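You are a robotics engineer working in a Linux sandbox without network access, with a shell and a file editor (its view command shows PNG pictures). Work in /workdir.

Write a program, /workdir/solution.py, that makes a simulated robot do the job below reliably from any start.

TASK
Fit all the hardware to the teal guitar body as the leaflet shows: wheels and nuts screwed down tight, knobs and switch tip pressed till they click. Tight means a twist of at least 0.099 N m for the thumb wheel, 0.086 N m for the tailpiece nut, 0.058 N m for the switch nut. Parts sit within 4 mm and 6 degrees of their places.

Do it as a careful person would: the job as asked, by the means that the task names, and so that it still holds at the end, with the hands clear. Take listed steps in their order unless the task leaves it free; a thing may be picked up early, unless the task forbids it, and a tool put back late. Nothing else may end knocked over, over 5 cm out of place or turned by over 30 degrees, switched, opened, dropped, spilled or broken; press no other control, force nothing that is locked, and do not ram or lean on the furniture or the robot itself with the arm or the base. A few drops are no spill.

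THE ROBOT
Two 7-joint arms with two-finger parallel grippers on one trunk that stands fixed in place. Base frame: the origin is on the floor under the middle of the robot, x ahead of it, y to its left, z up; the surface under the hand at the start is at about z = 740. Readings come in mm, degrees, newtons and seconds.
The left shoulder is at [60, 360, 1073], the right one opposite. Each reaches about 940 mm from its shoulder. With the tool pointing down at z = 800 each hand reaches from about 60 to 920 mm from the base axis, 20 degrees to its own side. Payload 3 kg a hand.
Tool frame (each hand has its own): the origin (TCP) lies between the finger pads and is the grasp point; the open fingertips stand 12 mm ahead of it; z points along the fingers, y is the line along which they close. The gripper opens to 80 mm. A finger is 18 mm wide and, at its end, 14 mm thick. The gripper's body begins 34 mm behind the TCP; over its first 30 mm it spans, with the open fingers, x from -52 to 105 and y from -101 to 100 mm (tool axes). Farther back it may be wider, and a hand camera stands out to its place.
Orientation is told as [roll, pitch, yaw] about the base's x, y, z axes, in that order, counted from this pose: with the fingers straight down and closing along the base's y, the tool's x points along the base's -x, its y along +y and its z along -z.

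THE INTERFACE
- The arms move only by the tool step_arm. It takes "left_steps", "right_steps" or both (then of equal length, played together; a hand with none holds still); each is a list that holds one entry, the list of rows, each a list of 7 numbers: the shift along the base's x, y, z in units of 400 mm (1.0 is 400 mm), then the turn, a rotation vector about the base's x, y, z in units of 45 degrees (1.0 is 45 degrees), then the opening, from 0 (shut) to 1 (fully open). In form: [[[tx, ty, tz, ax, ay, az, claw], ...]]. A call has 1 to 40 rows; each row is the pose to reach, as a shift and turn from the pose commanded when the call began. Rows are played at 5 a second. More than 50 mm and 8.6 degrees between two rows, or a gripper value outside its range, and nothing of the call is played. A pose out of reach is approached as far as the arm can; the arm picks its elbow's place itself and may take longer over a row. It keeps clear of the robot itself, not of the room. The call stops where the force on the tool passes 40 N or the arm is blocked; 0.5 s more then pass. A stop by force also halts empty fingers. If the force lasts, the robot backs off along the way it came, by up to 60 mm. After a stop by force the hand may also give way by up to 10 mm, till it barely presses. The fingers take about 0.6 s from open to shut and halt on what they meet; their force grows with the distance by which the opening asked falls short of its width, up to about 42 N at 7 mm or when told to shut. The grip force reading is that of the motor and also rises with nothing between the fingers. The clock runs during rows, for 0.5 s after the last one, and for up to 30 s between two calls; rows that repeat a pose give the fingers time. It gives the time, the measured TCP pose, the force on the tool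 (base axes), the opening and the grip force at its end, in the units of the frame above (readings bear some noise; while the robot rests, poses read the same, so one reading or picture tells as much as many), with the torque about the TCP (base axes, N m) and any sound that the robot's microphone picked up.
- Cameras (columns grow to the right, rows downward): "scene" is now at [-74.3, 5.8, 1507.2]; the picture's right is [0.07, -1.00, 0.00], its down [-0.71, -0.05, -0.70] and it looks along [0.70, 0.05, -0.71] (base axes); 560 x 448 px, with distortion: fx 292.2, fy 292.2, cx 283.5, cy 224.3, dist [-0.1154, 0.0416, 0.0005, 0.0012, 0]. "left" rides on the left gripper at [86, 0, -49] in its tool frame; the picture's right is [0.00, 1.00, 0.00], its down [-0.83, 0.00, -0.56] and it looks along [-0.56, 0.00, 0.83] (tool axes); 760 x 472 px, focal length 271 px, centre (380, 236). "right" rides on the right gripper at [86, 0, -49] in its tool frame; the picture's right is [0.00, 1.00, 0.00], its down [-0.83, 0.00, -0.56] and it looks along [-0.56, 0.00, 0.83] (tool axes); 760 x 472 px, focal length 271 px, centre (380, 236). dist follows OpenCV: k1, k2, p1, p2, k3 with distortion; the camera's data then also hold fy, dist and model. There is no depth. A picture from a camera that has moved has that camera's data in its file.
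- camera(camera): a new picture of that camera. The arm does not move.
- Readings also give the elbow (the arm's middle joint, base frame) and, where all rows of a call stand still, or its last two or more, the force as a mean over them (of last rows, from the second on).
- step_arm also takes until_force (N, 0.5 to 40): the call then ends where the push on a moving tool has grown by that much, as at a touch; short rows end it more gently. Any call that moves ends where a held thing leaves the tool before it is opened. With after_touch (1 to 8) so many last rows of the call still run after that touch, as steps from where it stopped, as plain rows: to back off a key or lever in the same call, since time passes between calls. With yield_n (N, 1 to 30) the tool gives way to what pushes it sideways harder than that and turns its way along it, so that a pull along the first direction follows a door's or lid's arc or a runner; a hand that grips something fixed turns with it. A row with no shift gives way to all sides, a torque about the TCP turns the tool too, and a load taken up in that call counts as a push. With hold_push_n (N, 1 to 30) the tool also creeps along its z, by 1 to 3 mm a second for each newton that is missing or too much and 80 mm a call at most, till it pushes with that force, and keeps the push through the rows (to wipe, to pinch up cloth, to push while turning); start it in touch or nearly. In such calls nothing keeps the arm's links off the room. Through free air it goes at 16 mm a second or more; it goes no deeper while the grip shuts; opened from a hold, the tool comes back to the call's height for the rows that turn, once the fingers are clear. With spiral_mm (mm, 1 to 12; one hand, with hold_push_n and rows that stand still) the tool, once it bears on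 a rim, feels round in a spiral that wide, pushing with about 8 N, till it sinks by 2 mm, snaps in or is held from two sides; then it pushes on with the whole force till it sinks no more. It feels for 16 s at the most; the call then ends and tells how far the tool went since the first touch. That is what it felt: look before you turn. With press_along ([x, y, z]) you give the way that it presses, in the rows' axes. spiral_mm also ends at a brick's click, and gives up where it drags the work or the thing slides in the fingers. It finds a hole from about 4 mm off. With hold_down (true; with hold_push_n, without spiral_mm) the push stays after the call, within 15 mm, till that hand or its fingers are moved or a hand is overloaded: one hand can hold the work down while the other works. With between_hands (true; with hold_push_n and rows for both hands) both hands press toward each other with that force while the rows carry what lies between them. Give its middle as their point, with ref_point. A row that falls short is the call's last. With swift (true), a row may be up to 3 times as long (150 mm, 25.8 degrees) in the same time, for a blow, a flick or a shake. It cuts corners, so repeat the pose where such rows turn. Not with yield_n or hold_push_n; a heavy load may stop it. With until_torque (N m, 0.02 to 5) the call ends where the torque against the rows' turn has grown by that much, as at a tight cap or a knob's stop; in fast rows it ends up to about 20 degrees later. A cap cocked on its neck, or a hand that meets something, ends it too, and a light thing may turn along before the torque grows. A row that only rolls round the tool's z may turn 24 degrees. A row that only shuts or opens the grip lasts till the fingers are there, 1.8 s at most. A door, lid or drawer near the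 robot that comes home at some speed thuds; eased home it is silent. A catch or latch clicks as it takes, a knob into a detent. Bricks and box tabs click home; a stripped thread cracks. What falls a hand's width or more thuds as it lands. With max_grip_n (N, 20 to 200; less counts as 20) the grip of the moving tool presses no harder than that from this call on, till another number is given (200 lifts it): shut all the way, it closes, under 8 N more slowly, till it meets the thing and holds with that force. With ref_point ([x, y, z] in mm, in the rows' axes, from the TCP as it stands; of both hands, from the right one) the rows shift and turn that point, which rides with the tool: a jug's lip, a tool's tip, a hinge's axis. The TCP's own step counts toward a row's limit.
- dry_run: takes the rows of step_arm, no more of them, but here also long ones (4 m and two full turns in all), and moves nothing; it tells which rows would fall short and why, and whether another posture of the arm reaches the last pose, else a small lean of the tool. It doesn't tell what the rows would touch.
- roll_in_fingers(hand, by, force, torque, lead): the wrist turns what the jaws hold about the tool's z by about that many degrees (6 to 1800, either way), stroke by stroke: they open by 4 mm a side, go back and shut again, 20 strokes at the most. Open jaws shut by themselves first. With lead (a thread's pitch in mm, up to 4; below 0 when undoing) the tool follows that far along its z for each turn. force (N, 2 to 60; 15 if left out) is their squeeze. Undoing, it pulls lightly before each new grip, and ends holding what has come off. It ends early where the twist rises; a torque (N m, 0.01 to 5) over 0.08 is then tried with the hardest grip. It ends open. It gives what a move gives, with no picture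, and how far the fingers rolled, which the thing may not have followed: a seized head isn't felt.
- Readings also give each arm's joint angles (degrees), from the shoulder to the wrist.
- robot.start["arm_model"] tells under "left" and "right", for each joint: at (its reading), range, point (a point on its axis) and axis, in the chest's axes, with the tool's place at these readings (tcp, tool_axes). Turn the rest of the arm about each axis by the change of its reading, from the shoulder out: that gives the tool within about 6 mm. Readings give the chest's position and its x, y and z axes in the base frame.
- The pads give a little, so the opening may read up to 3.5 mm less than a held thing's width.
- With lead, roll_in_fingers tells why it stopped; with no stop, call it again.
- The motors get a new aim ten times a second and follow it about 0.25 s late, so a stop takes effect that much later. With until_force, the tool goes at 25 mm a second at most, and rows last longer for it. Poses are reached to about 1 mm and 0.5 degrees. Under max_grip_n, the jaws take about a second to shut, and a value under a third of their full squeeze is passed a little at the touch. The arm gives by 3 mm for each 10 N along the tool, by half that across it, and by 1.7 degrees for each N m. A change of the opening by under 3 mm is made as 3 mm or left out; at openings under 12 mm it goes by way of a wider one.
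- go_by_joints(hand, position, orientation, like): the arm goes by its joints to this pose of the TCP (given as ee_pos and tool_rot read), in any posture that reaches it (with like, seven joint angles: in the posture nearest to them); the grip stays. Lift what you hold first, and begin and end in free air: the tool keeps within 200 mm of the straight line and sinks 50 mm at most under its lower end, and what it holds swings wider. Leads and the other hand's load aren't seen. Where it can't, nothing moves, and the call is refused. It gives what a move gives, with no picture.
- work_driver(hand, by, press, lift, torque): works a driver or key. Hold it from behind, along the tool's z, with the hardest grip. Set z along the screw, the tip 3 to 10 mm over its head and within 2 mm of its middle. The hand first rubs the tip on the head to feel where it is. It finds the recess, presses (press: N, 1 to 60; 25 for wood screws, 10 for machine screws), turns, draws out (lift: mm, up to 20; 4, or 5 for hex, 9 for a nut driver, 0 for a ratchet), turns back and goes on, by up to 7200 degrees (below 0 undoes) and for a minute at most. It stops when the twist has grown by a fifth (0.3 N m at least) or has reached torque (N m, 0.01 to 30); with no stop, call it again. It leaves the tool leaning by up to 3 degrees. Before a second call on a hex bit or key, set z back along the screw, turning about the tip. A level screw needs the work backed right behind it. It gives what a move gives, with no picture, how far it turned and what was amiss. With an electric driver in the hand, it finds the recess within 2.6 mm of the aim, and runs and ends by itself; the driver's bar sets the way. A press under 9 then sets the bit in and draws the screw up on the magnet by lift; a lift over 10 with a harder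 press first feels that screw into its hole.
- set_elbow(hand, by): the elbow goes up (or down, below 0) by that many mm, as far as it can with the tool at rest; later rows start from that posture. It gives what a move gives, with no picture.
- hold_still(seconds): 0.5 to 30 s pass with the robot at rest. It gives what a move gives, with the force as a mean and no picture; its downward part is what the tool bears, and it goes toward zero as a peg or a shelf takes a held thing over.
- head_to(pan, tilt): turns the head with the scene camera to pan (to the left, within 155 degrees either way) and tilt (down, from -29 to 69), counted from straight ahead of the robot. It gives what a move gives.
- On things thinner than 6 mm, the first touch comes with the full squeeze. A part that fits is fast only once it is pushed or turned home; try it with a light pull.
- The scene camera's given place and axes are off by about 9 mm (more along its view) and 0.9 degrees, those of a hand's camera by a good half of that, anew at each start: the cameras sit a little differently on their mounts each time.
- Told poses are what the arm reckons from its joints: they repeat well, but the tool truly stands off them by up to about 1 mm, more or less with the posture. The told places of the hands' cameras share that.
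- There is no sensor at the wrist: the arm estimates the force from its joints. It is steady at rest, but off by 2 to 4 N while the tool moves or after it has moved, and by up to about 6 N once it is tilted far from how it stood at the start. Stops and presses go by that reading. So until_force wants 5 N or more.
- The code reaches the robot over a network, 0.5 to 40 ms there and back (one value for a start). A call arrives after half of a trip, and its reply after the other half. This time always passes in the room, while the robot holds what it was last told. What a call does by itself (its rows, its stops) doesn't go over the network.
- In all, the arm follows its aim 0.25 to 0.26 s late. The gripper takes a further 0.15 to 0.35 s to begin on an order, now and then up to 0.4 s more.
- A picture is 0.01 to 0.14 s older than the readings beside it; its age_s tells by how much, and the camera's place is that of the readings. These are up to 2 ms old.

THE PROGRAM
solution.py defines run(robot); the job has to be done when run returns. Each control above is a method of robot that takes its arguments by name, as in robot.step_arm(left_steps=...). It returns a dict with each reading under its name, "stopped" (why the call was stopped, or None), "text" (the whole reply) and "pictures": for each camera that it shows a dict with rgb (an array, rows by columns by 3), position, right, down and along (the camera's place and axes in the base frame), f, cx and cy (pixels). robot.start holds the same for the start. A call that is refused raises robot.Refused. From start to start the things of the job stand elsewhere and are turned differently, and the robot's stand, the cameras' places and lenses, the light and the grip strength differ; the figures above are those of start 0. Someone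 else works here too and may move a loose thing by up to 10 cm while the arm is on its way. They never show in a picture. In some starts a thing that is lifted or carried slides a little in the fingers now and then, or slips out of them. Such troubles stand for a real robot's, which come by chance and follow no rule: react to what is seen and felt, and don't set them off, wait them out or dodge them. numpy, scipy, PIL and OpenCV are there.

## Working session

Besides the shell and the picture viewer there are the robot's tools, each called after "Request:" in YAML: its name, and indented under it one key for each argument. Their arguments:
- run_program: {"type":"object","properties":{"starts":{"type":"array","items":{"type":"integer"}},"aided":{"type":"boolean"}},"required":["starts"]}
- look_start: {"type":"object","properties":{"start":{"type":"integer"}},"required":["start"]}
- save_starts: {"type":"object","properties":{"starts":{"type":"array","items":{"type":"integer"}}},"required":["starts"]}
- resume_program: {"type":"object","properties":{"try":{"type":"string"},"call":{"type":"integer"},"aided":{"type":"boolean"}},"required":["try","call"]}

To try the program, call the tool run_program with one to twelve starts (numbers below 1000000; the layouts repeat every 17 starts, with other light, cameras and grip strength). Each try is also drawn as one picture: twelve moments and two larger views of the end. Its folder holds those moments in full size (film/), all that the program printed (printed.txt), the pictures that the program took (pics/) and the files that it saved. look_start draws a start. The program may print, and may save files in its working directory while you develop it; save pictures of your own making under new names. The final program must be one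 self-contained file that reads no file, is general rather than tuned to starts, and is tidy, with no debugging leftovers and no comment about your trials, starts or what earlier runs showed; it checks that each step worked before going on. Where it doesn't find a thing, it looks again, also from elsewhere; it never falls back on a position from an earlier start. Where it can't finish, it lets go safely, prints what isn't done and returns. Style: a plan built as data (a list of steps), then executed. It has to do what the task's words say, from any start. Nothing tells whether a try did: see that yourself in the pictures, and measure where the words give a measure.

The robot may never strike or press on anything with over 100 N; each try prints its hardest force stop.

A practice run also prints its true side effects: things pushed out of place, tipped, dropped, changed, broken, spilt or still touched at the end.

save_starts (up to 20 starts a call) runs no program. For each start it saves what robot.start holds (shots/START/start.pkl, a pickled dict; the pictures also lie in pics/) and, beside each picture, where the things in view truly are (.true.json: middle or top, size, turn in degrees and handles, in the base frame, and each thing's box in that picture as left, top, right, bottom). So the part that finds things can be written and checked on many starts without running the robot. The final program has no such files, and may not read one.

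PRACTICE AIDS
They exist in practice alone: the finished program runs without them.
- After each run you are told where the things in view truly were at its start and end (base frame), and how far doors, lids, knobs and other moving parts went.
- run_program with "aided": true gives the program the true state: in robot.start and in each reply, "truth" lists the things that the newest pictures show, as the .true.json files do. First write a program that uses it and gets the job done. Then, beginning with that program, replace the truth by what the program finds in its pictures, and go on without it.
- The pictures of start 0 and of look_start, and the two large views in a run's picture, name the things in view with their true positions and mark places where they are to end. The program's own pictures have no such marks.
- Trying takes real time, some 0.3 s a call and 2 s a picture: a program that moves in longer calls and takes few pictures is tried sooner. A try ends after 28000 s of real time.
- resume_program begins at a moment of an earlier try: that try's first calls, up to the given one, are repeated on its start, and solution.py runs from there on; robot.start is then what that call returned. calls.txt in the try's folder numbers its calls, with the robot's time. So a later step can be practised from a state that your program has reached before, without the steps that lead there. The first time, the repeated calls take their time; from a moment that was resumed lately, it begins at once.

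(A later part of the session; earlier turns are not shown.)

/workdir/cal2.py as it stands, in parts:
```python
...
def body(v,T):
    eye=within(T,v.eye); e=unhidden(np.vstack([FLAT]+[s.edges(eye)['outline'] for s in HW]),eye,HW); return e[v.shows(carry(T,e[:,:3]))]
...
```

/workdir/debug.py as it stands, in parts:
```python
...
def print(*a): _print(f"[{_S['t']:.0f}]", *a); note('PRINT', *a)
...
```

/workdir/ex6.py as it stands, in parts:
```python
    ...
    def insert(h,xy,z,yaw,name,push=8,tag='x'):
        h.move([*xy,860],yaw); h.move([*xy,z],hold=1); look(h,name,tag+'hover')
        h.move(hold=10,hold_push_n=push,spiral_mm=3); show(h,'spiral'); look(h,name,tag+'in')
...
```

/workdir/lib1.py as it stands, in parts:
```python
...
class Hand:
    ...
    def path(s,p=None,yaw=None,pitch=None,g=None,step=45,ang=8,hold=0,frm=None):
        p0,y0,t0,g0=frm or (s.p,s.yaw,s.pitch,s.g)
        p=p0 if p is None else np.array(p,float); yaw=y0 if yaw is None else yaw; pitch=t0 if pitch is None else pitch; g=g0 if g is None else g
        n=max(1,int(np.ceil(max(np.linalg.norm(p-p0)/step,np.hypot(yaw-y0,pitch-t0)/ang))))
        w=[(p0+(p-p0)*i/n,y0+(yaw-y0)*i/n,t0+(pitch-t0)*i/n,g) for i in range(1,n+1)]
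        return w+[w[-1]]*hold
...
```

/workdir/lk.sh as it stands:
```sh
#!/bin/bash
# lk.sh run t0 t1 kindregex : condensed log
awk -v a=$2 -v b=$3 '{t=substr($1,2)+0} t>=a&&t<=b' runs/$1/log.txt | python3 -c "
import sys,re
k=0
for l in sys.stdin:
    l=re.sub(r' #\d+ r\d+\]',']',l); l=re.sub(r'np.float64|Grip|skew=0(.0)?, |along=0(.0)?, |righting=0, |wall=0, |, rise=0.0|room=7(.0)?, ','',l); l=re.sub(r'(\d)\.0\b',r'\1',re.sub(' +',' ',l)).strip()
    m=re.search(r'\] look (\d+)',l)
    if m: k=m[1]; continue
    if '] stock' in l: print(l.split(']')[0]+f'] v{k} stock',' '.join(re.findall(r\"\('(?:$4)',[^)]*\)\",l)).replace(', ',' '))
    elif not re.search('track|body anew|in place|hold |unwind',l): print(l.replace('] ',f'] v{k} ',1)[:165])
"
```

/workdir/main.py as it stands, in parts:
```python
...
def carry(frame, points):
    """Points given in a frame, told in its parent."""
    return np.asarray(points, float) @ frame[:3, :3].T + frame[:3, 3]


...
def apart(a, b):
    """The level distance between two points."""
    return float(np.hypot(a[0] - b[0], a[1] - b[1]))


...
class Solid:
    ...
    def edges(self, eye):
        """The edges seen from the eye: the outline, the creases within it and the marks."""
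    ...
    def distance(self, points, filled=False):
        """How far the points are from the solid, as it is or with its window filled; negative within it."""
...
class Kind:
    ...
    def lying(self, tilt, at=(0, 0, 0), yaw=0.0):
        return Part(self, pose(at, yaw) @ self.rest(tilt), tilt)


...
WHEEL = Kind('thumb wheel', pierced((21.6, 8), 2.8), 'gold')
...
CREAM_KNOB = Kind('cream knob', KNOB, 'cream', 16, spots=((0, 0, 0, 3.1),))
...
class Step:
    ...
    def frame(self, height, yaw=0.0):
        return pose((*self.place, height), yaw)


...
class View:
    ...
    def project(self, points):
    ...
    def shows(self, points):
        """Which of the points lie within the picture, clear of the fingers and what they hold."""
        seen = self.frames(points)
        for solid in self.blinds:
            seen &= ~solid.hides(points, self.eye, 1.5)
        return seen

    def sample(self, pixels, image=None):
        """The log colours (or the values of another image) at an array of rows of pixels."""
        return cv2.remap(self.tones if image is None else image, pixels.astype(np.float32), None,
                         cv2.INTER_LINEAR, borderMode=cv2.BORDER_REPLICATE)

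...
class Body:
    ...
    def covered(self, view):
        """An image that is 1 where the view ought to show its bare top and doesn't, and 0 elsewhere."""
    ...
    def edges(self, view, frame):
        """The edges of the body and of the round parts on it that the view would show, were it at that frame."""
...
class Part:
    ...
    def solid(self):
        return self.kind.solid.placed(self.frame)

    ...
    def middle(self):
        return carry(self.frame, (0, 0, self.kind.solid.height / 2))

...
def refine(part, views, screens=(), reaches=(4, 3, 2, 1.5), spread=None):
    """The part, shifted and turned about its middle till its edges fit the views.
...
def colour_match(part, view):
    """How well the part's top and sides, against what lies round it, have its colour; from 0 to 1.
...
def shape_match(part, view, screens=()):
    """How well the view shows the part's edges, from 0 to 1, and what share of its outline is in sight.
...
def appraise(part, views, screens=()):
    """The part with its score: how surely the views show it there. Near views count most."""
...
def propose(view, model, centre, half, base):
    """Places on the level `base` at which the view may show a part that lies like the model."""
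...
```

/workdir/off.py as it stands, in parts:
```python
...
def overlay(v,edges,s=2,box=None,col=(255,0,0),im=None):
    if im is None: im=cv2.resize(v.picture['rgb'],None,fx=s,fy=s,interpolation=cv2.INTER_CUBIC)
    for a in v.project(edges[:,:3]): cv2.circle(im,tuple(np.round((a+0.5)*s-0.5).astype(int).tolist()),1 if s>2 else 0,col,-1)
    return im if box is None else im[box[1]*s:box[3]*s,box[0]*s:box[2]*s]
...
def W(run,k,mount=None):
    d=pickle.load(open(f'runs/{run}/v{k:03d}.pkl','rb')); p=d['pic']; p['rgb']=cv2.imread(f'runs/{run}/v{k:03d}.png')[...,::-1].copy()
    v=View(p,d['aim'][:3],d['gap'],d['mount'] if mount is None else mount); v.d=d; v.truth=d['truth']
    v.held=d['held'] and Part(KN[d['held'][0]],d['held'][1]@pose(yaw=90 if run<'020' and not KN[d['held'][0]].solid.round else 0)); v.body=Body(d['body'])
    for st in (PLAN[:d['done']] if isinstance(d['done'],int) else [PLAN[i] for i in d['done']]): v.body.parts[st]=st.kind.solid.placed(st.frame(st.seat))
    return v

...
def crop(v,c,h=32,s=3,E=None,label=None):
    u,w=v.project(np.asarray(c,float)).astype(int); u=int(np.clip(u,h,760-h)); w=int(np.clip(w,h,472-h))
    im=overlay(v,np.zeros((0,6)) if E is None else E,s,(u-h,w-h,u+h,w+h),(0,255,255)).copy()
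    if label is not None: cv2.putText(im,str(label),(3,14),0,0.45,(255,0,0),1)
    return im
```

```bash
cd /workdir; grep -n "STAGED\|PRINT\|TRUTH" runs/029_start40/log.txt | cut -c1-260; echo; grep -n "STAGED\|PRINT\|TRUTH" runs/029_start42/log.txt | cut -c1-260; echo;  grep -n "STAGED\|PRINT\|TRUTH" runs/029_start44/log.txt | cut -c1-260
```

```text
46:[147 #101 r332] STAGED cream knob ('at', -25.4, -121.5, 3) [364.7 -26.  838.2  29.9  10.1]
47:[147 #101 r332] PRINT staged cream knob
62:[196 #133 r399] TRUTH [('cream knob', [360.0, -29.0, 790.0], [-26.0, -119.0, 8.0], 0), ('cream knob', [384.0, -23.0, 793.0], [-33.0, -96.0, 11.0], 0)]
99:[306 #225 r595] PRINT cream knob: the fingers did not get hold of the cream knob; looking again
114:[342 #254 r663] TRUTH [('cream knob', [360.0, -29.0, 790.0], [-26.0, -120.0, 8.0], 0), ('cream knob', [384.0, -23.0, 793.0], [-33.0, -96.0, 11.0], 0)]
155:[466 #355 r887] PRINT cream knob: no cream knob is in sight; looking again
170:[505 #383 r946] TRUTH [('cream knob', [360.0, -29.0, 790.0], [-26.0, -119.0, 7.0], 0), ('cream knob', [384.0, -23.0, 793.0], [-33.0, -96.0, 10.0], 0)]
224:[682 #513 r1255] PRINT cream knob: no cream knob is in sight; looking again
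239:[724 #541 r1315] TRUTH [('cream knob', [360.0, -29.0, 790.0], [-27.0, -119.0, 8.0], 0), ('cream knob', [384.0, -23.0, 793.0], [-33.0, -96.0, 11.0], 0)]
280:[844 #642 r1493] PRINT cream knob: no cream knob is in sight; looking again
281:[844 #642 r1493] PRINT FAILED 
283:[854 #644 r1503] PRINT Not done: tailpiece, thumb wheel, thumb wheel, bridge, tailpiece nut, tailpiece nut, black pickup, gold pickup, pickup ring, pickup ring, switch ring, switch nut, switch tip, cream knob, black knob, black knob

22:[101 #60 r273] PRINT switch ring: the switch ring has left the fingers; looking again
37:[136 #88 r323] TRUTH [('switch ring', [323.0, -461.0, 741.0], [443.0, -100.0, -41.0], 180)]
42:[156 #101 r349] STAGED switch ring ('rnd',) [ 449.4 -155.9  838.2  -14.9    9.8]
43:[156 #101 r349] PRINT staged switch ring
58:[190 #129 r399] TRUTH [('switch ring', [407.0, -103.0, 779.0], [82.0, -30.0, -3.0], 139)]
88:[274 #205 r550] PRINT switch ring: no switch ring is in sight; looking again
103:[313 #233 r612] TRUTH [('switch ring', [407.0, -103.0, 779.0], [82.0, -30.0, -3.0], 139)]
133:[399 #309 r781] PRINT switch ring: no switch ring is in sight; looking again
148:[438 #337 r836] TRUTH [('switch ring', [407.0, -103.0, 779.0], [83.0, -30.0, -3.0], 139)]
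178:[527 #413 r1004] PRINT switch ring: no switch ring is in sight; looking again
193:[568 #441 r1069] TRUTH [('switch ring', [407.0, -103.0, 779.0], [83.0, -30.0, -3.0], 139)]
223:[655 #517 r1228] PRINT switch ring: no switch ring is in sight; looking again
224:[655 #517 r1228] PRINT FAILED 
230:[676 #529 r1255] STAGED switch nut ('rnd',) [549.4  48.9 837.9   0.5  -0.1]
231:[676 #529 r1255] PRINT staged switch nut
246:[731 #561 r1331] TRUTH []
280:[859 #655 r1508] STAGED switch nut ('rnd',) [362.9 163.8 837.  -30.    0.2]
281:[859 #655 r1508] PRINT staged switch nut
296:[900 #683 r1563] TRUTH []
308:[957 #718 r1625] STAGED switch nut ('rnd',) [506.8 -75.9 836.5  15.3  -0.1]
309:[957 #718 r1625] PRINT staged switch nut
324:[997 #746 r1685] TRUTH []
375:[1180 #866 r1950] PRINT switch nut: the fingers met something beside the switch nut; looking again
390:[1220 #895 r2010] TRUTH []
474:[1766 #1115 r2844] PRINT switch nut: the switch nut could not be picked up; looking again
489:[1812 #1143 r2887] TRUTH []
553:[2003 #1303 r3103] PRINT switch nut: no switch nut is in sight; looking again
568:[2046 #1331 r3150] TRUTH []
599:[2138 #1409 r3271] PRINT switch nut: no switch nut is in sight; looking again
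600:[2138 #1409 r3271] PRINT FAILED 
602:[2149 #1411 r3282] PRINT Not done: tailpiece, thumb wheel, thumb wheel, bridge, tailpiece nut, tailpiece nut, black pickup, gold pickup, pickup ring, pickup ring, switch ring, switch nut, switch tip, cream knob, cream knob, black knob, black knob

33:[152 #90 r342] STAGED thumb wheel ('rnd',) [416.1 164.8 837.8  44.8   0.3]
34:[152 #90 r342] PRINT staged thumb wheel
49:[203 #122 r413] TRUTH [('thumb wheel', [430.0, -407.0, 744.0], [395.0, -130.0, -38.0], 0), ('thumb wheel', [486.0, 116.0, 786.0], [-128.0, -74.0, 4.0], 0)]
54:[223 #132 r437] PRINT thumb wheel: the fingers did not get hold of the thumb wheel; looking again
69:[269 #163 r512] TRUTH [('thumb wheel', [430.0, -407.0, 744.0], [395.0, -130.0, -38.0], 0), ('thumb wheel', [486.0, 116.0, 786.0], [-128.0, -74.0, 4.0], 0)]
74:[281 #171 r527] PRINT thumb wheel: the fingers did not get hold of the thumb wheel; looking again
89:[325 #202 r591] TRUTH [('thumb wheel', [430.0, -407.0, 744.0], [395.0, -130.0, -38.0], 0), ('thumb wheel', [486.0, 116.0, 786.0], [-128.0, -74.0, 4.0], 0)]
123:[435 #286 r804] PRINT thumb wheel: the fingers did not get hold of the thumb wheel; looking again
138:[483 #317 r874] TRUTH [('thumb wheel', [430.0, -407.0, 744.0], [395.0, -129.0, -38.0], 0), ('thumb wheel', [486.0, 116.0, 786.0], [-128.0, -74.0, 4.0], 0)]
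172:[598 #405 r1093] STAGED thumb wheel ('rnd',) [635.3 107.8 836.8   0.1  -0.1]
173:[598 #405 r1093] PRINT staged thumb wheel
188:[653 #437 r1191] TRUTH [('thumb wheel', [614.0, 72.0, 786.0], [-85.0, 54.0, 4.0], 0), ('thumb wheel', [486.0, 116.0, 786.0], [-128.0, -74.0, 4.0], 0)]
223:[780 #528 r1384] PRINT thumb wheel: the thumb wheel has left the fingers; looking again
238:[828 #559 r1449] TRUTH [('thumb wheel', [451.0, 232.0, 744.0], [-245.0, -109.0, -38.0], 0), ('thumb wheel', [486.0, 116.0, 786.0], [-129.0, -74.0, 4.0], 0)]
272:[959 #651 r1624] STAGED thumb wheel ('rnd',) [588.7 -77.9 838.  -14.9  -0.2]
273:[959 #651 r1624] PRINT staged thumb wheel
288:[996 #679 r1676] TRUTH [('thumb wheel', [547.0, -65.0, 786.0], [53.0, -13.0, 4.0], 0), ('thumb wheel', [486.0, 116.0, 786.0], [-128.0, -75.0, 4.0], 0)]
293:[1005 #685 r1689] PRINT thumb wheel: the fingers met something beside the thumb wheel; looking again
308:[1051 #716 r1760] TRUTH [('thumb wheel', [547.0, -65.0, 786.0], [52.0, -13.0, 4.0], 0), ('thumb wheel', [486.0, 116.0, 786.0], [-128.0, -75.0, 4.0], 0)]
313:[1062 #724 r1773] PRINT thumb wheel: the fingers did not get hold of the thumb wheel; looking again
328:[1105 #755 r1833] TRUTH [('thumb wheel', [547.0, -65.0, 786.0], [52.0, -13.0, 4.0], 0), ('thumb wheel', [486.0, 116.0, 786.0], [-129.0, -75.0, 4.0], 0)]
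333:[1116 #763 r1844] PRINT thumb wheel: the fingers did not get hold of the thumb wheel; looking again
348:[1162 #794 r1900] TRUTH [('thumb wheel', [547.0, -65.0, 786.0], [52.0, -13.0, 4.0], 0), ('thumb wheel', [486.0, 116.0, 786.0], [-128.0, -75.0, 4.0], 0)]
363:[1222 #835 r1972] PRINT thumb wheel: the fingers did not get hold of the thumb wheel; looking again
364:[1222 #835 r1972] PRINT FAILED 
366:[1227 #838 r1978] PRINT Not done: thumb wheel, thumb wheel, bridge, tailpiece nut, tailpiece nut, black pickup, gold pickup, pickup ring, pickup ring, switch ring, switch nut, switch tip, cream knob, cream knob, black knob, black knob
```

```bash
cd /workdir; ./lk.sh 029_start44 150 600 'thumb wheel'; echo; ./lk.sh 029_start44 955 1230 'thumb wheel'
```

```text
[152] v0 STAGED thumb wheel ('rnd',) [416.1 164.8 837.8 44.8 0.3]
[152] v0 PRINT staged thumb wheel
[171] v16 stock ('thumb wheel' 90 536 -79 777 0.87) ('thumb wheel' 0 429 -407 744 0.73)
[203] v20 stock ('thumb wheel' 90 536 -79 777 0.87) ('thumb wheel' 0 429 -407 744 0.73)
[203] v20 TRUTH [('thumb wheel', [430, -407, 744], [395, -130, -38], 0), ('thumb wheel', [486, 116, 786], [-128, -74, 4], 0)]
[203] v20 way thumb wheel [535.9 -79. 777.1] 90 right (turn=90, pitch=0, rise=0) [ 488.3 -220.8 769. -30. -0. ]
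[217] v21 inspect thumb wheel [535. -78.8 777.1] [-0.9 0.2 -0. ] 0.83 [('thumb wheel', 0.83)]
[222] v21 took thumb wheel [ 0.4 -0.2 0.1 0.4 -0.3] 0.00
[243] v23 stock ('thumb wheel' 90 541 -79 777 0.75) ('thumb wheel' 0 429 -407 744 0.73)
[269] v27 stock ('thumb wheel' 90 541 -79 777 0.75) ('thumb wheel' 0 429 -407 744 0.73)
[269] v27 TRUTH [('thumb wheel', [430, -407, 744], [395, -130, -38], 0), ('thumb wheel', [486, 116, 786], [-128, -74, 4], 0)]
[269] v27 way thumb wheel [540.5 -78.9 776.6] 90 right (turn=270, pitch=0, rise=0) [432.3 199.2 769.5 90. -0. ]
[275] v28 inspect thumb wheel [539.6 -79. 776.6] [-1. -0. -0.] 0.83 [('thumb wheel', 0.83)]
[280] v28 took thumb wheel [-0.5 0.3 0.1 -0.3 -0.3] 0.00
[299] v30 stock ('thumb wheel' 0 429 -407 744 0.73) ('thumb wheel' 90 536 -79 777 0.58)
[325] v34 stock ('thumb wheel' 0 429 -407 744 0.73) ('thumb wheel' 90 536 -79 777 0.58)
[325] v34 TRUTH [('thumb wheel', [430, -407, 744], [395, -130, -38], 0), ('thumb wheel', [486, 116, 786], [-128, -74, 4], 0)]
[332] v36 stock ('thumb wheel' 0 429 -407 744 0.73) ('thumb wheel' 90 536 -79 777 0.58)
[340] v38 stock ('thumb wheel' 0 429 -407 744 0.81) ('thumb wheel' 90 536 -79 777 0.58)
[348] v40 stock ('thumb wheel' 0 429 -407 744 0.81) ('thumb wheel' 90 536 -79 777 0.58)
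[357] v42 stock ('thumb wheel' 0 429 -407 744 0.81) ('thumb wheel' 90 536 -79 777 0.58)
[371] v44 stock ('thumb wheel' 0 429 -407 744 0.81) ('thumb wheel' 90 536 -79 777 0.58)
[382] v46 stock ('thumb wheel' 0 429 -407 744 0.81) ('thumb wheel' 90 536 -79 777 0.58)
[392] v48 stock ('thumb wheel' 0 429 -407 744 0.81) ('thumb wheel' 90 536 -79 777 0.58)
[402] v50 stock ('thumb wheel' 0 429 -407 744 0.81) ('thumb wheel' 90 536 -79 777 0.58)
[419] v52 stock ('thumb wheel' 0 429 -407 744 0.81) ('thumb wheel' 90 541 -79 776 0.63)
[419] v52 way thumb wheel [541.3 -79.2 776.4] 90 right (turn=90, pitch=0, along=4, rise=0) [ 491.8 -222.8 769.7 -30. -0. ]
[429] v53 inspect thumb wheel [538.9 -78.9 776.4] [-2.4 0.3 -0. ] 0.79 [('thumb wheel', 0.79)]
[434] v53 took thumb wheel [ 0.3 0. -0.5 0.1 0. ] 0.00
[457] v55 stock ('thumb wheel' 0 429 -407 744 0.81) ('thumb wheel' 90 533 -79 793 0.52)
[483] v59 stock ('thumb wheel' 0 429 -407 744 0.81) ('thumb wheel' 90 533 -79 793 0.52)
[483] v59 TRUTH [('thumb wheel', [430, -407, 744], [395, -129, -38], 0), ('thumb wheel', [486, 116, 786], [-128, -74, 4], 0)]
[489] v61 stock ('thumb wheel' 0 429 -407 744 0.81) ('thumb wheel' 90 533 -79 793 0.52)
[497] v63 stock ('thumb wheel' 0 429 -407 744 0.83) ('thumb wheel' 90 533 -79 793 0.52)
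[506] v65 stock ('thumb wheel' 0 429 -407 744 0.83) ('thumb wheel' 90 533 -79 793 0.52)
[516] v67 stock ('thumb wheel' 0 429 -407 744 0.83) ('thumb wheel' 90 533 -79 793 0.52)
[530] v69 stock ('thumb wheel' 0 429 -407 744 0.83) ('thumb wheel' 90 533 -79 793 0.52)
[539] v71 stock ('thumb wheel' 0 429 -407 744 0.83) ('thumb wheel' 90 533 -79 793 0.52)
[548] v73 stock ('thumb wheel' 0 429 -407 744 0.83) ('thumb wheel' 90 533 -79 793 0.52)
[558] v75 stock ('thumb wheel' 0 429 -407 744 0.83) ('thumb wheel' 90 533 -79 793 0.52)
[574] v77 stock ('thumb wheel' 0 429 -407 744 0.83) ('thumb wheel' 90 533 -79 793 0.6)
[574] v77 way thumb wheel [ 429.3 -407. 743.9] 0 right (turn=0, pitch=0, rise=0) None
[586] v78 inspect thumb wheel [ 429.4 -407.5 743.9] [ 0.1 -0.4 -0. ] 0.79 [('thumb wheel', 0.79), ('tailpiece nut', 0), ('switch nut', 0), ('cream knob', 0), ('black
[591] v78 took thumb wheel [-0. -0. -0.3 -0.2 0. ] 20.60
[598] v78 STAGED thumb wheel ('rnd',) [635.3 107.8 836.8 0.1 -0.1]
[598] v78 PRINT staged thumb wheel

[959] v0 STAGED thumb wheel ('rnd',) [588.7 -77.9 838. -14.9 -0.2]
[959] v0 PRINT staged thumb wheel
[971] v130 stock ('thumb wheel' 90 557 -79 777 0.8) ('thumb wheel' 90 579 -79 777 0.66)
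[996] v134 stock ('thumb wheel' 90 557 -79 777 0.8) ('thumb wheel' 90 579 -79 777 0.66)
[996] v134 TRUTH [('thumb wheel', [547, -65, 786], [53, -13, 4], 0), ('thumb wheel', [486, 116, 786], [-128, -75, 4], 0)]
[996] v134 way thumb wheel [557.4 -79.1 776.9] 90 right (turn=270, pitch=0, rise=0) [432.3 199.2 769.2 90. -0. ]
[1002] v135 inspect thumb wheel [559.3 -78.9 776.9] [ 2. 0.2 -0. ] 0.64 [('thumb wheel', 0.64)]
[1005] v135 > step_arm stopped in row 10 (right hand): the force on the tool changed by as much as was asked; the commanded pose now lies on the row's line, as far a
[1005] v135 PRINT thumb wheel: the fingers met something beside the thumb wheel; looking again
[1026] v137 stock ('thumb wheel' 90 578 -79 777 0.75) ('thumb wheel' 1 547 -65 784 0.69)
[1051] v141 stock ('thumb wheel' 90 578 -79 777 0.75) ('thumb wheel' 1 547 -65 784 0.69)
[1051] v141 TRUTH [('thumb wheel', [547, -65, 786], [52, -13, 4], 0), ('thumb wheel', [486, 116, 786], [-128, -75, 4], 0)]
[1051] v141 way thumb wheel [578.2 -79.1 776.9] 90 right (turn=270, pitch=0, rise=0) [432.3 199.2 769.2 90. -0. ]
[1056] v142 inspect thumb wheel [580.4 -79.1 776.9] [2.2 0. 0. ] 0.65 [('thumb wheel', 0.65)]
[1060] v142 took thumb wheel [0.3 0.5 0.4 0. 0.2] 0.00
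[1081] v144 stock ('thumb wheel' 90 569 -79 777 0.72) ('thumb wheel' 1 547 -65 785 0.7)
[1105] v148 stock ('thumb wheel' 90 569 -79 777 0.72) ('thumb wheel' 1 547 -65 785 0.7)
[1105] v148 TRUTH [('thumb wheel', [547, -65, 786], [52, -13, 4], 0), ('thumb wheel', [486, 116, 786], [-129, -75, 4], 0)]
[1105] v148 way thumb wheel [568.8 -78.9 776.7] 90 right (turn=270, pitch=0, along=4, rise=0) [432.3 203.2 769.4 90. -0. ]
[1111] v149 inspect thumb wheel [571.6 -79.1 776.7] [ 2.7 -0.2 0. ] 0.70 [('thumb wheel', 0.7)]
[1115] v149 took thumb wheel [-0.2 -0.1 -0.2 -0.2 0.1] 0.00
[1137] v151 stock ('thumb wheel' 1 547 -65 785 0.68) ('thumb wheel' 90 569 -79 777 0.65)
[1162] v155 stock ('thumb wheel' 1 547 -65 785 0.68) ('thumb wheel' 90 569 -79 777 0.65)
[1162] v155 TRUTH [('thumb wheel', [547, -65, 786], [52, -13, 4], 0), ('thumb wheel', [486, 116, 786], [-128, -75, 4], 0)]
[1162] v155 way thumb wheel [547.5 -65.2 784.5] 0 right (turn=195, pitch=0, rise=10) [460.8 227.5 754.3 30. 2.8]
[1168] v156 inspect thumb wheel [547.9 -65.7 784.9] [ 0.4 -0.5 0.4] 0.75 [('thumb wheel', 0.75)]
[1172] v156 took thumb wheel [ 0.5 0.3 -0.8 -0.2 0.4] 20.90
[1195] v158 stock ('thumb wheel' 90 569 -79 777 0.65) ('thumb wheel' 0 458 229 744 0.57)
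[1203] v160 stock ('thumb wheel' 0 458 228 744 0.66) ('thumb wheel' 90 569 -79 777 0.65)
[1203] v160 way thumb wheel [569.2 -79.2 776.8] 90 right (turn=270, pitch=0, rise=0) [ 488.3 -220.8 769.3 150. 0. ]
[1216] v161 inspect thumb wheel [570.8 -79.2 776.8] [1.6 0. 0. ] 0.71 [('thumb wheel', 0.71)]
[1220] v161 took thumb wheel [-0.2 -0.2 0.5 -0.2 0. ] 0.00
[1222] v161 PRINT FAILED
[1223] v161 DONE thumb wheel
[1227] v161 PRINT Not done: thumb wheel, thumb wheel, bridge, tailpiece nut, tailpiece nut, black pickup, gold pickup, pickup ring, pickup ring, switch ring, switch 
[1227] v161 real 1978.32
```

```bash
cd /workdir; ./lk.sh 029_start40 140 510 'cream knob'; echo; ./lk.sh 029_start42 955 2010 'switch nut'
```

```text
[145] v0 > step_arm stopped in row 7 (right hand): the force on the tool changed by as much as was asked; the commanded pose now lies on the row's line, as far along
[147] v0 STAGED cream knob ('at', -25.4, -121.5, 3) [364.7 -26. 838.2 29.9 10.1]
[147] v0 PRINT staged cream knob
[166] v17 stock ('cream knob' 90 450 -49 779 0.45)
[196] v21 stock ('cream knob' 90 450 -49 779 0.45)
[196] v21 TRUTH [('cream knob', [360, -29, 790], [-26, -119, 8], 0), ('cream knob', [384, -23, 793], [-33, -96, 11], 0)]
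[203] v23 stock ('cream knob' 90 450 -49 779 0.45)
[211] v25 stock ('cream knob' 90 450 -49 779 0.45)
[219] v27 stock ('cream knob' 90 450 -49 779 0.45)
[227] v29 stock ('cream knob' 90 450 -49 779 0.45)
[239] v31 stock ('cream knob' 90 450 -49 779 0.45)
[247] v33 stock ('cream knob' 90 450 -49 779 0.45)
[256] v35 stock ('cream knob' 90 450 -49 779 0.45)
[267] v37 stock ('cream knob' 90 450 -49 779 0.45)
[280] v39 stock ('cream knob' 90 450 -66 779 0.41)
[294] v41 which way cream knob 90 [0.03, 0]
[294] v41 way cream knob [449.8 -66.4 778.5] 90 right (turn=90, pitch=0, rise=0) [555.9 176.7 769. 150. -0. ]
[300] v42 inspect cream knob [451.7 -66.5 778.5] [ 1.9 -0.1 -0. ] 0.44 [('cream knob', 0.44)]
[305] v42 took cream knob [-0.3 0.3 0.2 0.3 0. ] 0.00
[325] v44 stock ('cream knob' 90 454 -128 779 0.42)
[342] v48 stock ('cream knob' 90 454 -128 779 0.42)
[342] v48 TRUTH [('cream knob', [360, -29, 790], [-26, -120, 8], 0), ('cream knob', [384, -23, 793], [-33, -96, 11], 0)]
[348] v50 stock ('cream knob' 90 454 -128 779 0.42)
[356] v52 stock ('cream knob' 90 454 -128 779 0.42)
[363] v54 stock ('cream knob' 90 454 -128 779 0.42)
[371] v56 stock ('cream knob' 90 454 -128 779 0.42)
[384] v58 stock ('cream knob' 90 454 -128 779 0.42)
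[394] v60 stock ('cream knob' 90 454 -128 779 0.42)
[404] v62 stock ('cream knob' 90 454 -128 779 0.42)
[415] v64 stock ('cream knob' 90 454 -128 779 0.42)
[428] v66 stock ('cream knob' 90 454 -128 779 0.37)
[441] v68 which way cream knob 90 [0, 0.04]
[441] v68 way cream knob [ 453.6 -128.5 778.6] 90 right (turn=90, pitch=0, rise=0) [555.9 176.7 769. 150. -0. ]
[447] v69 inspect cream knob [ 457.6 -128.3 778.6] [4. 0.1 0. ] 0.30 [('cream knob', 0.3)]
[466] v71 stock 
[466] v71 PRINT cream knob: no cream knob is in sight; looking again
[488] v73 stock 
[505] v77 stock 
[505] v77 TRUTH [('cream knob', [360, -29, 790], [-26, -119, 7], 0), ('cream knob', [384, -23, 793], [-33, -96, 10], 0)]

[957] v0 STAGED switch nut ('rnd',) [506.8 -75.9 836.5 15.3 -0.1]
[957] v0 PRINT staged switch nut
[977] v152 stock ('switch nut' 0 408 -96 770 0.49)
[997] v156 stock ('switch nut' 0 408 -96 770 0.49)
[997] v156 TRUTH []
[1003] v158 stock ('switch nut' 90 548 -105 750 0.52)
[1009] v160 stock ('switch nut' 90 764 -362 750 0.53)
[1017] v162 stock ('switch nut' 90 764 -362 750 0.53)
[1025] v164 stock ('switch nut' 90 764 -362 750 0.53)
[1045] v166 stock ('switch nut' 90 764 -362 750 0.53)
[1056] v168 stock ('switch nut' 90 764 -362 750 0.53)
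[1063] v170 stock ('switch nut' 90 764 -362 750 0.53)
[1071] v172 stock ('switch nut' 90 764 -362 750 0.53)
[1087] v174 stock ('switch nut' 90 764 -362 750 0.53)
[1087] v174 drag [ 764.2 -362.2 750. ] None
[1109] v176 stock ('switch nut' 90 649 -364 750 0.41)
[1109] v176 way switch nut [ 648.5 -363.5 750. ] 90 right (turn=180, pitch=46, skew=35, along=4, rise=0) [ 472.3 -321.4 756.1 90. 46. ]
[1125] v177 inspect switch nut [ 649.8 -362.2 750. ] [ 1.3 1.3 -0. ] 0.35 [('switch nut', 0.35)]
[1133] v179 stock ('switch nut' 90 666 -366 750 0.46)
[1133] v179 way switch nut [ 666.4 -366. 750. ] 90 right (turn=180, pitch=38, skew=35, along=8, rise=0) [ 468.3 -318.5 756.3 120. 38. ]
[1154] v180 inspect switch nut [ 672.1 -361.2 750. ] [5.7 4.8 0. ] 0.33 [('switch nut', 0.33)]
[1162] v182 stock ('switch nut' 90 658 -364 750 0.43)
[1162] v182 way switch nut [ 658. -364.3 750. ] 90 right (turn=180, pitch=38, skew=35, along=8, rise=0) [ 468.3 -318.5 756.2 120. 38. ]
[1177] v183 inspect switch nut [ 659.7 -365.2 750. ] [ 1.7 -0.8 0. ] 0.40 [('switch nut', 0.4)]
[1180] v183 > step_arm stopped in row 12 (right hand): the force on the tool changed by as much as was asked; the commanded pose now lies on the row's line, as far a
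[1180] v183 PRINT switch nut: the fingers met something beside the switch nut; looking again
[1199] v185 stock ('switch nut' 0 408 -96 770 0.51)
[1220] v189 stock ('switch nut' 0 408 -96 770 0.51)
[1220] v189 TRUTH []
[1226] v191 stock ('switch nut' 0 408 -96 770 0.51)
[1234] v193 stock ('switch nut' 0 408 -96 770 0.51)
[1241] v195 stock ('switch nut' 0 408 -96 770 0.51)
[1247] v197 stock ('switch nut' 0 408 -96 770 0.51)
[1257] v199 stock ('switch nut' 0 408 -96 770 0.51)
[1266] v201 stock ('switch nut' 0 408 -96 770 0.51)
[1275] v203 stock ('switch nut' 0 408 -96 770 0.51)
[1282] v205 stock ('switch nut' 0 408 -96 770 0.51)
[1297] v207 stock ('switch nut' 90 433 -1 776 0.46)
[1297] v207 drag [433. -0.6 776.1] None
[1344] v209 stock ('switch nut' 90 404 -93 776 0.45)
[1344] v209 drag [404.3 -93.3 776.1] ('right', array([411.7, -98.7, 802.3, -2.3, 0. ]), array([ 444.5, -109. , 766.1]))
[1398] v211 stock ('switch nut' 90 469 -4 776 0.43)
[1398] v211 drag [468.8 -4.2 776.3] ('left', array([466.2, -18.6, 802.5, -2.3, 0. ]), array([438.4, -26.5, 766.3]))
[1453] v213 stock ('switch nut' 90 419 -149 776 0.41)
[1453] v213 drag [ 419.4 -149.5 776.1] ('right', array([ 418.9, -161.9, 802.3, -2.3, 0. ]), array([ 433. , -201.4, 766.1]))
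[1507] v215 stock ('switch nut' 90 478 -30 776 0.47)
[1507] v215 drag [478.5 -29.8 776.1] None
[1554] v217 stock ('switch nut' 90 433 -150 776 0.37)
[1554] v217 drag [ 433.1 -150. 776.2] ('right', array([ 432.6, -162.4, 802.4, -2.3, 0. ]), array([ 433.1, -201.4, 766.2]))
[1607] v219 stock ('switch nut' 90 477 -21 776 0.42)
[1607] v219 drag [477.4 -20.5 775.9] None
[1656] v221 stock ('switch nut' 90 420 -149 776 0.38)
[1656] v221 drag [ 419.6 -149.2 776.3] ('right', array([ 419.1, -161.7, 802.5, -2.3, 0. ]), array([ 433.1, -201.4, 766.3]))
[1712] v223 stock ('switch nut' 90 454 -151 776 0.4)
[1712] v223 drag [ 454.3 -151.2 776.2] ('right', array([ 451.2, -163.1, 802.4, -2.3, 0. ]), array([ 430.5, -200.7, 766.2]))
[1766] v225 stock ('switch nut' 0 410 -95 770 0.5)
[1766] v225 PRINT switch nut: the switch nut could not be picked up; looking again
[1792] v227 stock ('switch nut' 90 469 -11 792 0.39)
[1812] v231 stock ('switch nut' 90 566 -81 750 0.52)
[1812] v231 TRUTH []
[1820] v233 stock ('switch nut' 90 566 -81 750 0.52)
[1827] v235 stock ('switch nut' 90 363 -460 750 0.62)
[1827] v235 way switch nut [ 363.5 -459.5 750. ] 90 right (turn=180, pitch=0, skew=-50, along=8, rise=0) [ 468.3 -262.5 753.3 120. 0. ]
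[1837] v236 inspect switch nut [ 363.6 -459.2 750. ] [0.1 0.3 0. ] 0.31 [('switch nut', 0.26)]
[1843] v238 stock ('switch nut' 90 359 -472 750 0.5)
[1852] v240 stock ('switch nut' 90 359 -472 750 0.5)
[1860] v242 stock ('switch nut' 90 359 -472 750 0.5)
[1871] v244 stock ('switch nut' 90 359 -472 750 0.5)
[1882] v246 stock ('switch nut' 90 359 -472 750 0.5)
[1890] v248 stock ('switch nut' 90 359 -472 750 0.5)
[1898] v250 stock ('switch nut' 90 359 -472 750 0.5)
[1913] v252 stock ('switch nut' 90 359 -472 750 0.5)
[1913] v252 drag [ 359. -471.5 750. ] ('right', array([ 355.4, -471.8, 776.2, 0. , 0. ]), array([ 323.1, -473.9, 750. ]))
[1940] v254 stock ('switch nut' 90 364 -482 750 0.39)
[1940] v254 way switch nut [ 364. -482. 750.] 90 right (turn=180, pitch=0, skew=50, along=8, rise=0) [ 468.3 -262.5 753.3 120. 0. ]
[1949] v255 inspect switch nut [ 355.9 -472.9 750. ] [-8.1 9.1 -0. ] 0.33 [('switch nut', 0.11)]
[1956] v257 stock ('switch nut' 90 255 -320 750 0.44)
[1956] v257 way switch nut [ 254.7 -320.2 750. ] 90 right (turn=0, pitch=50, along=5, righting=90, rise=0) [ 444.3 -274. 755.9 90. -30. ]
[1966] v258 inspect switch nut [ 249.3 -312.8 750. ] [-5.4 7.4 0. ] 0.34 [('switch nut', 0.34)]
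[1971] v260 stock ('switch nut' 90 355 -460 750 0.44)
[1971] v260 way switch nut [ 355.3 -460.5 750. ] 90 right (turn=180, pitch=10, skew=-20, along=-8, rise=0) [ 476.3 -276.3 754.7 120. 10. ]
[1979] v261 inspect switch nut [ 355.9 -460.4 750. ] [0.6 0.1 0. ] 0.29 [('switch nut', 0.15)]
[1985] v263 stock ('switch nut' 90 374 -493 750 0.41)
[1985] v263 way switch nut [ 373.5 -493.5 750. ] 90 right (turn=180, pitch=38, skew=-20, along=-8, rise=0) [ 472.3 -305.4 756.3 90. 38. ]
[1997] v264 inspect switch nut [ 370.7 -488.3 750. ] [-2.8 5.2 -0. ] 0.41 [('switch nut', 0.38)]
[2003] v266 stock 
[2003] v266 PRINT switch nut: no switch nut is in sight; looking again
```

```bash
cd /workdir; cat > /tmp/a.py <<'E'
import sys; sys.path.insert(0,'/workdir')
from off import *
rows=[]
r='029_start44'
vs=[W(r,k) for k in (15,16,21)]
rows.append(np.hstack([crop(v,(536,-79,777),50,4) for v in vs]))
rows.append(np.hstack([crop(v,(486,116,786),50,4) for v in vs[:2]]+[crop(W(r,130),(547,-65,786),50,4)]))
r='029_start40'
rows.append(np.hstack([crop(W(r,k),(360,-29,790),50,4) for k in (16,17,18)]))
cv2.imwrite('/tmp/a.png',np.vstack(rows)[...,::-1])
E
python3 /tmp/a.py
```

```text
(no output)
```

View /tmp/a.png

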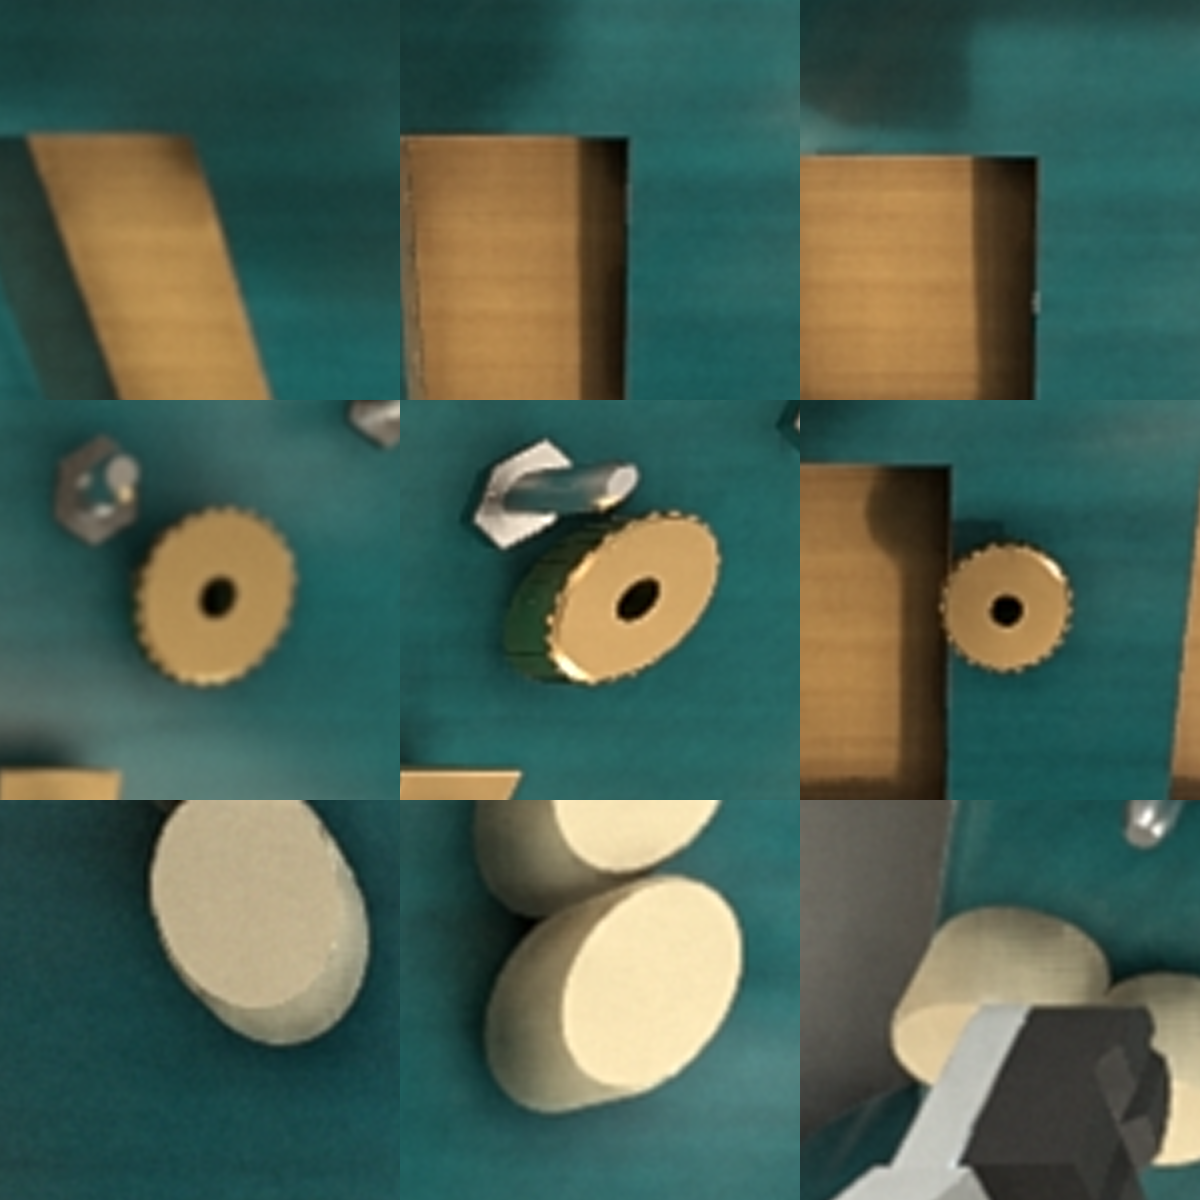

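```bash
cd /workdir; cat t27.py; cat > /tmp/a.py <<'E'
import sys; sys.path.insert(0,'/workdir')
from off import *
def chk(r,ks,kind,at):
    vs=[W(r,k) for k in ks]; body=vs[-1].body; screens=body.bulk+body.solids; covers=[body.covered(v) for v in vs]
    p=kind.lying(0,(*at,782)); p=refine(p,vs,screens,(4,3,2,1.5)); print(r,p.middle,'score',appraise(p,vs,screens).score)
    core=carry(p.frame,p.kind.solid.core())[None]
    for v,c in zip(vs,covers):
        print('  shape',shape_match(p,v,screens),'col',colour_match(p,v),'hid',v.sample(v.project(core),c).mean(),'shows',v.shows(p.middle[None]), 'dist',np.linalg.norm(v.eye-p.middle))
        props=list(propose(v,kind.lying(0),body.frame[:2,3],200,782))
        print('   rank',[(i,q.middle) for i,q in enumerate(props) if apart(q.middle,at)<5],len(props))
    print('  may',min(s.distance(p.middle[None])[0] for s in body.solids))
chk('029_start44',(15,16),WHEEL,(486,116))
chk('029_start44',(129,130),WHEEL,(547,-65))
chk('029_start40',(16,17),CREAM_KNOB,(360,-29))
E
python3 /tmp/a.py
```

```text
from off import *
import main,sys
LOG=[]; main.note=lambda *a:LOG.append(a)
import t10; main.note=lambda *a:LOG.append(a)
def job(v,i,known=()):
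    J=Job.__new__(Job); B=J.bench=Bench(); B.body=v.body; J.to_do=[s for s in PLAN if s not in v.body.parts]; J.upset=set(); fr,L,_=pickle.load(open(f'v/room{i}.pkl','rb')); y=B.body.frame[1,3]; B.furnish(fr,(y-490,y+580),L,420); return J
def show(p,B): return f"{p.kind.name} t{p.tilt} a{int(p.askew)} {within(B.body.frame,p.middle).round(1)} lean{np.degrees(np.arccos(min(1,p.frame[2,2]))):.0f} yaw{heading(p.ground):.0f} {p.score:.2f}"
def test(run,ks,kind,plan=True):
    i=int(run.split('start')[1])%17; i=i if i!=14 else 13
    Vs=[W(run,k) for k in ks]; J=job(Vs[-1],i); J.upset={kind}; t=time.time(); B=J.bench
    J.take_stock_of_body(Vs)
    print(run,ks,f'{time.time()-t:.0f}s truth',[(within(B.body.frame,t['centre']).round(1),t['tilt'],t['yaw']) for t in Vs[-1].truth if t['name'].endswith(kind.name) and t['centre'][2]>752])
    for p in B.loose: print('    ',show(p,B))
    if plan and B.loose:
        R=t10.Fake(i); arms=[Arm(R,'left'),Arm(R,'right')]; t=time.time(); B.level+=0 if kind.solid.round else 32
        w=B.way_to_take(arms,B.loose[0],next(s for s in PLAN if s.kind is kind)); print('     way',w and (w[0].side,w[1],w[2]),f'{time.time()-t:.0f}s')
    return J,Vs
if __name__=='__main__':
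    test('022_start11',(26,27),BLACK_PICKUP); test('022_start11',(70,71),CREAM_KNOB); test('022_start11',(48,49),PICKUP_RING)
    for k in (GOLD_PICKUP,PICKUP_RING,BRIDGE,SWITCH_NUT,BLACK_KNOB): test('022_start11',(26,27),k,False)
029_start44 [485.61 116.08 785.92] score 0.5748671436939647
  shape (np.float64(0.5354201289456094), 0.6363636363636364) col 1 hid 1.0 shows [ True] dist 190.2141198541117
   rank [(0, array([484.92, 117.12, 786.  ]))] 18
  shape (np.float64(0.7002699989167623), 0.6060606060606061) col 1 hid 1.0 shows [ True] dist 266.36953037689756
   rank [(0, array([484.92, 115.87, 786.  ]))] 30
  may 15.901068710096006
029_start44 [546.78 -64.84 785.81] score 0.7474777531865198
  shape (np.float64(0.6447438278956436), 0.6060606060606061) col 1 hid 0.66866934 shows [ True] dist 220.42122324083564
   rank [(1, array([547.37, -64.34, 786.  ]))] 19
  shape (np.float64(0.7961953923095249), 0.6666666666666666) col 1 hid 0.8186141 shows [ True] dist 189.076204387693
   rank [(0, array([547.37, -64.34, 786.  ]))] 34
  may 104.57254905937077
029_start40 [359.61 -28.94 790.  ] score 0.0
  shape (0.0, 0.0) col 1 hid 0.105902776 shows [False] dist 186.47525303368832
   rank [] 16
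  shape (np.float64(0.9681735050740848), 0.21428571428571427) col 1 hid 0.9039352 shows [False] dist 212.6652376672582
   rank [(3, array([358.63, -29.65, 790.  ]))] 18
  may 11.944615552795018
```

```bash
cd /workdir; cat > /tmp/a.py <<'E'
import sys; sys.path.insert(0,'/workdir')
from off import *
ims=[]
for r,ks in (('029_start40',(16,17)),('029_start44',(15,16))):
    row=[]
    for k in ks:
        v=W(r,k); E=np.vstack([s.edges(v.eye)[0] for s in v.blinds]); row.append(overlay(v,E,1)); print(v.body.frame[:3,3],v.d['aim'])
    ims.append(np.hstack(row))
cv2.imwrite('/tmp/a.png',np.vstack(ims)[...,::-1])
E
python3 /tmp/a.py
```

```text
[478.91 -57.94 782.12] [496.5  12.4 898.2  -0.1  10.2]
[478.63 -58.4  782.11] [ 494.  -128.4  899.2    0.1   10.4]
[560.09 -11.68 782.46] [575.7  58.8 900.5   0.1   9.8]
[559.92 -11.63 782.44] [576.  -81.5 899.8  -0.    9.7]
```

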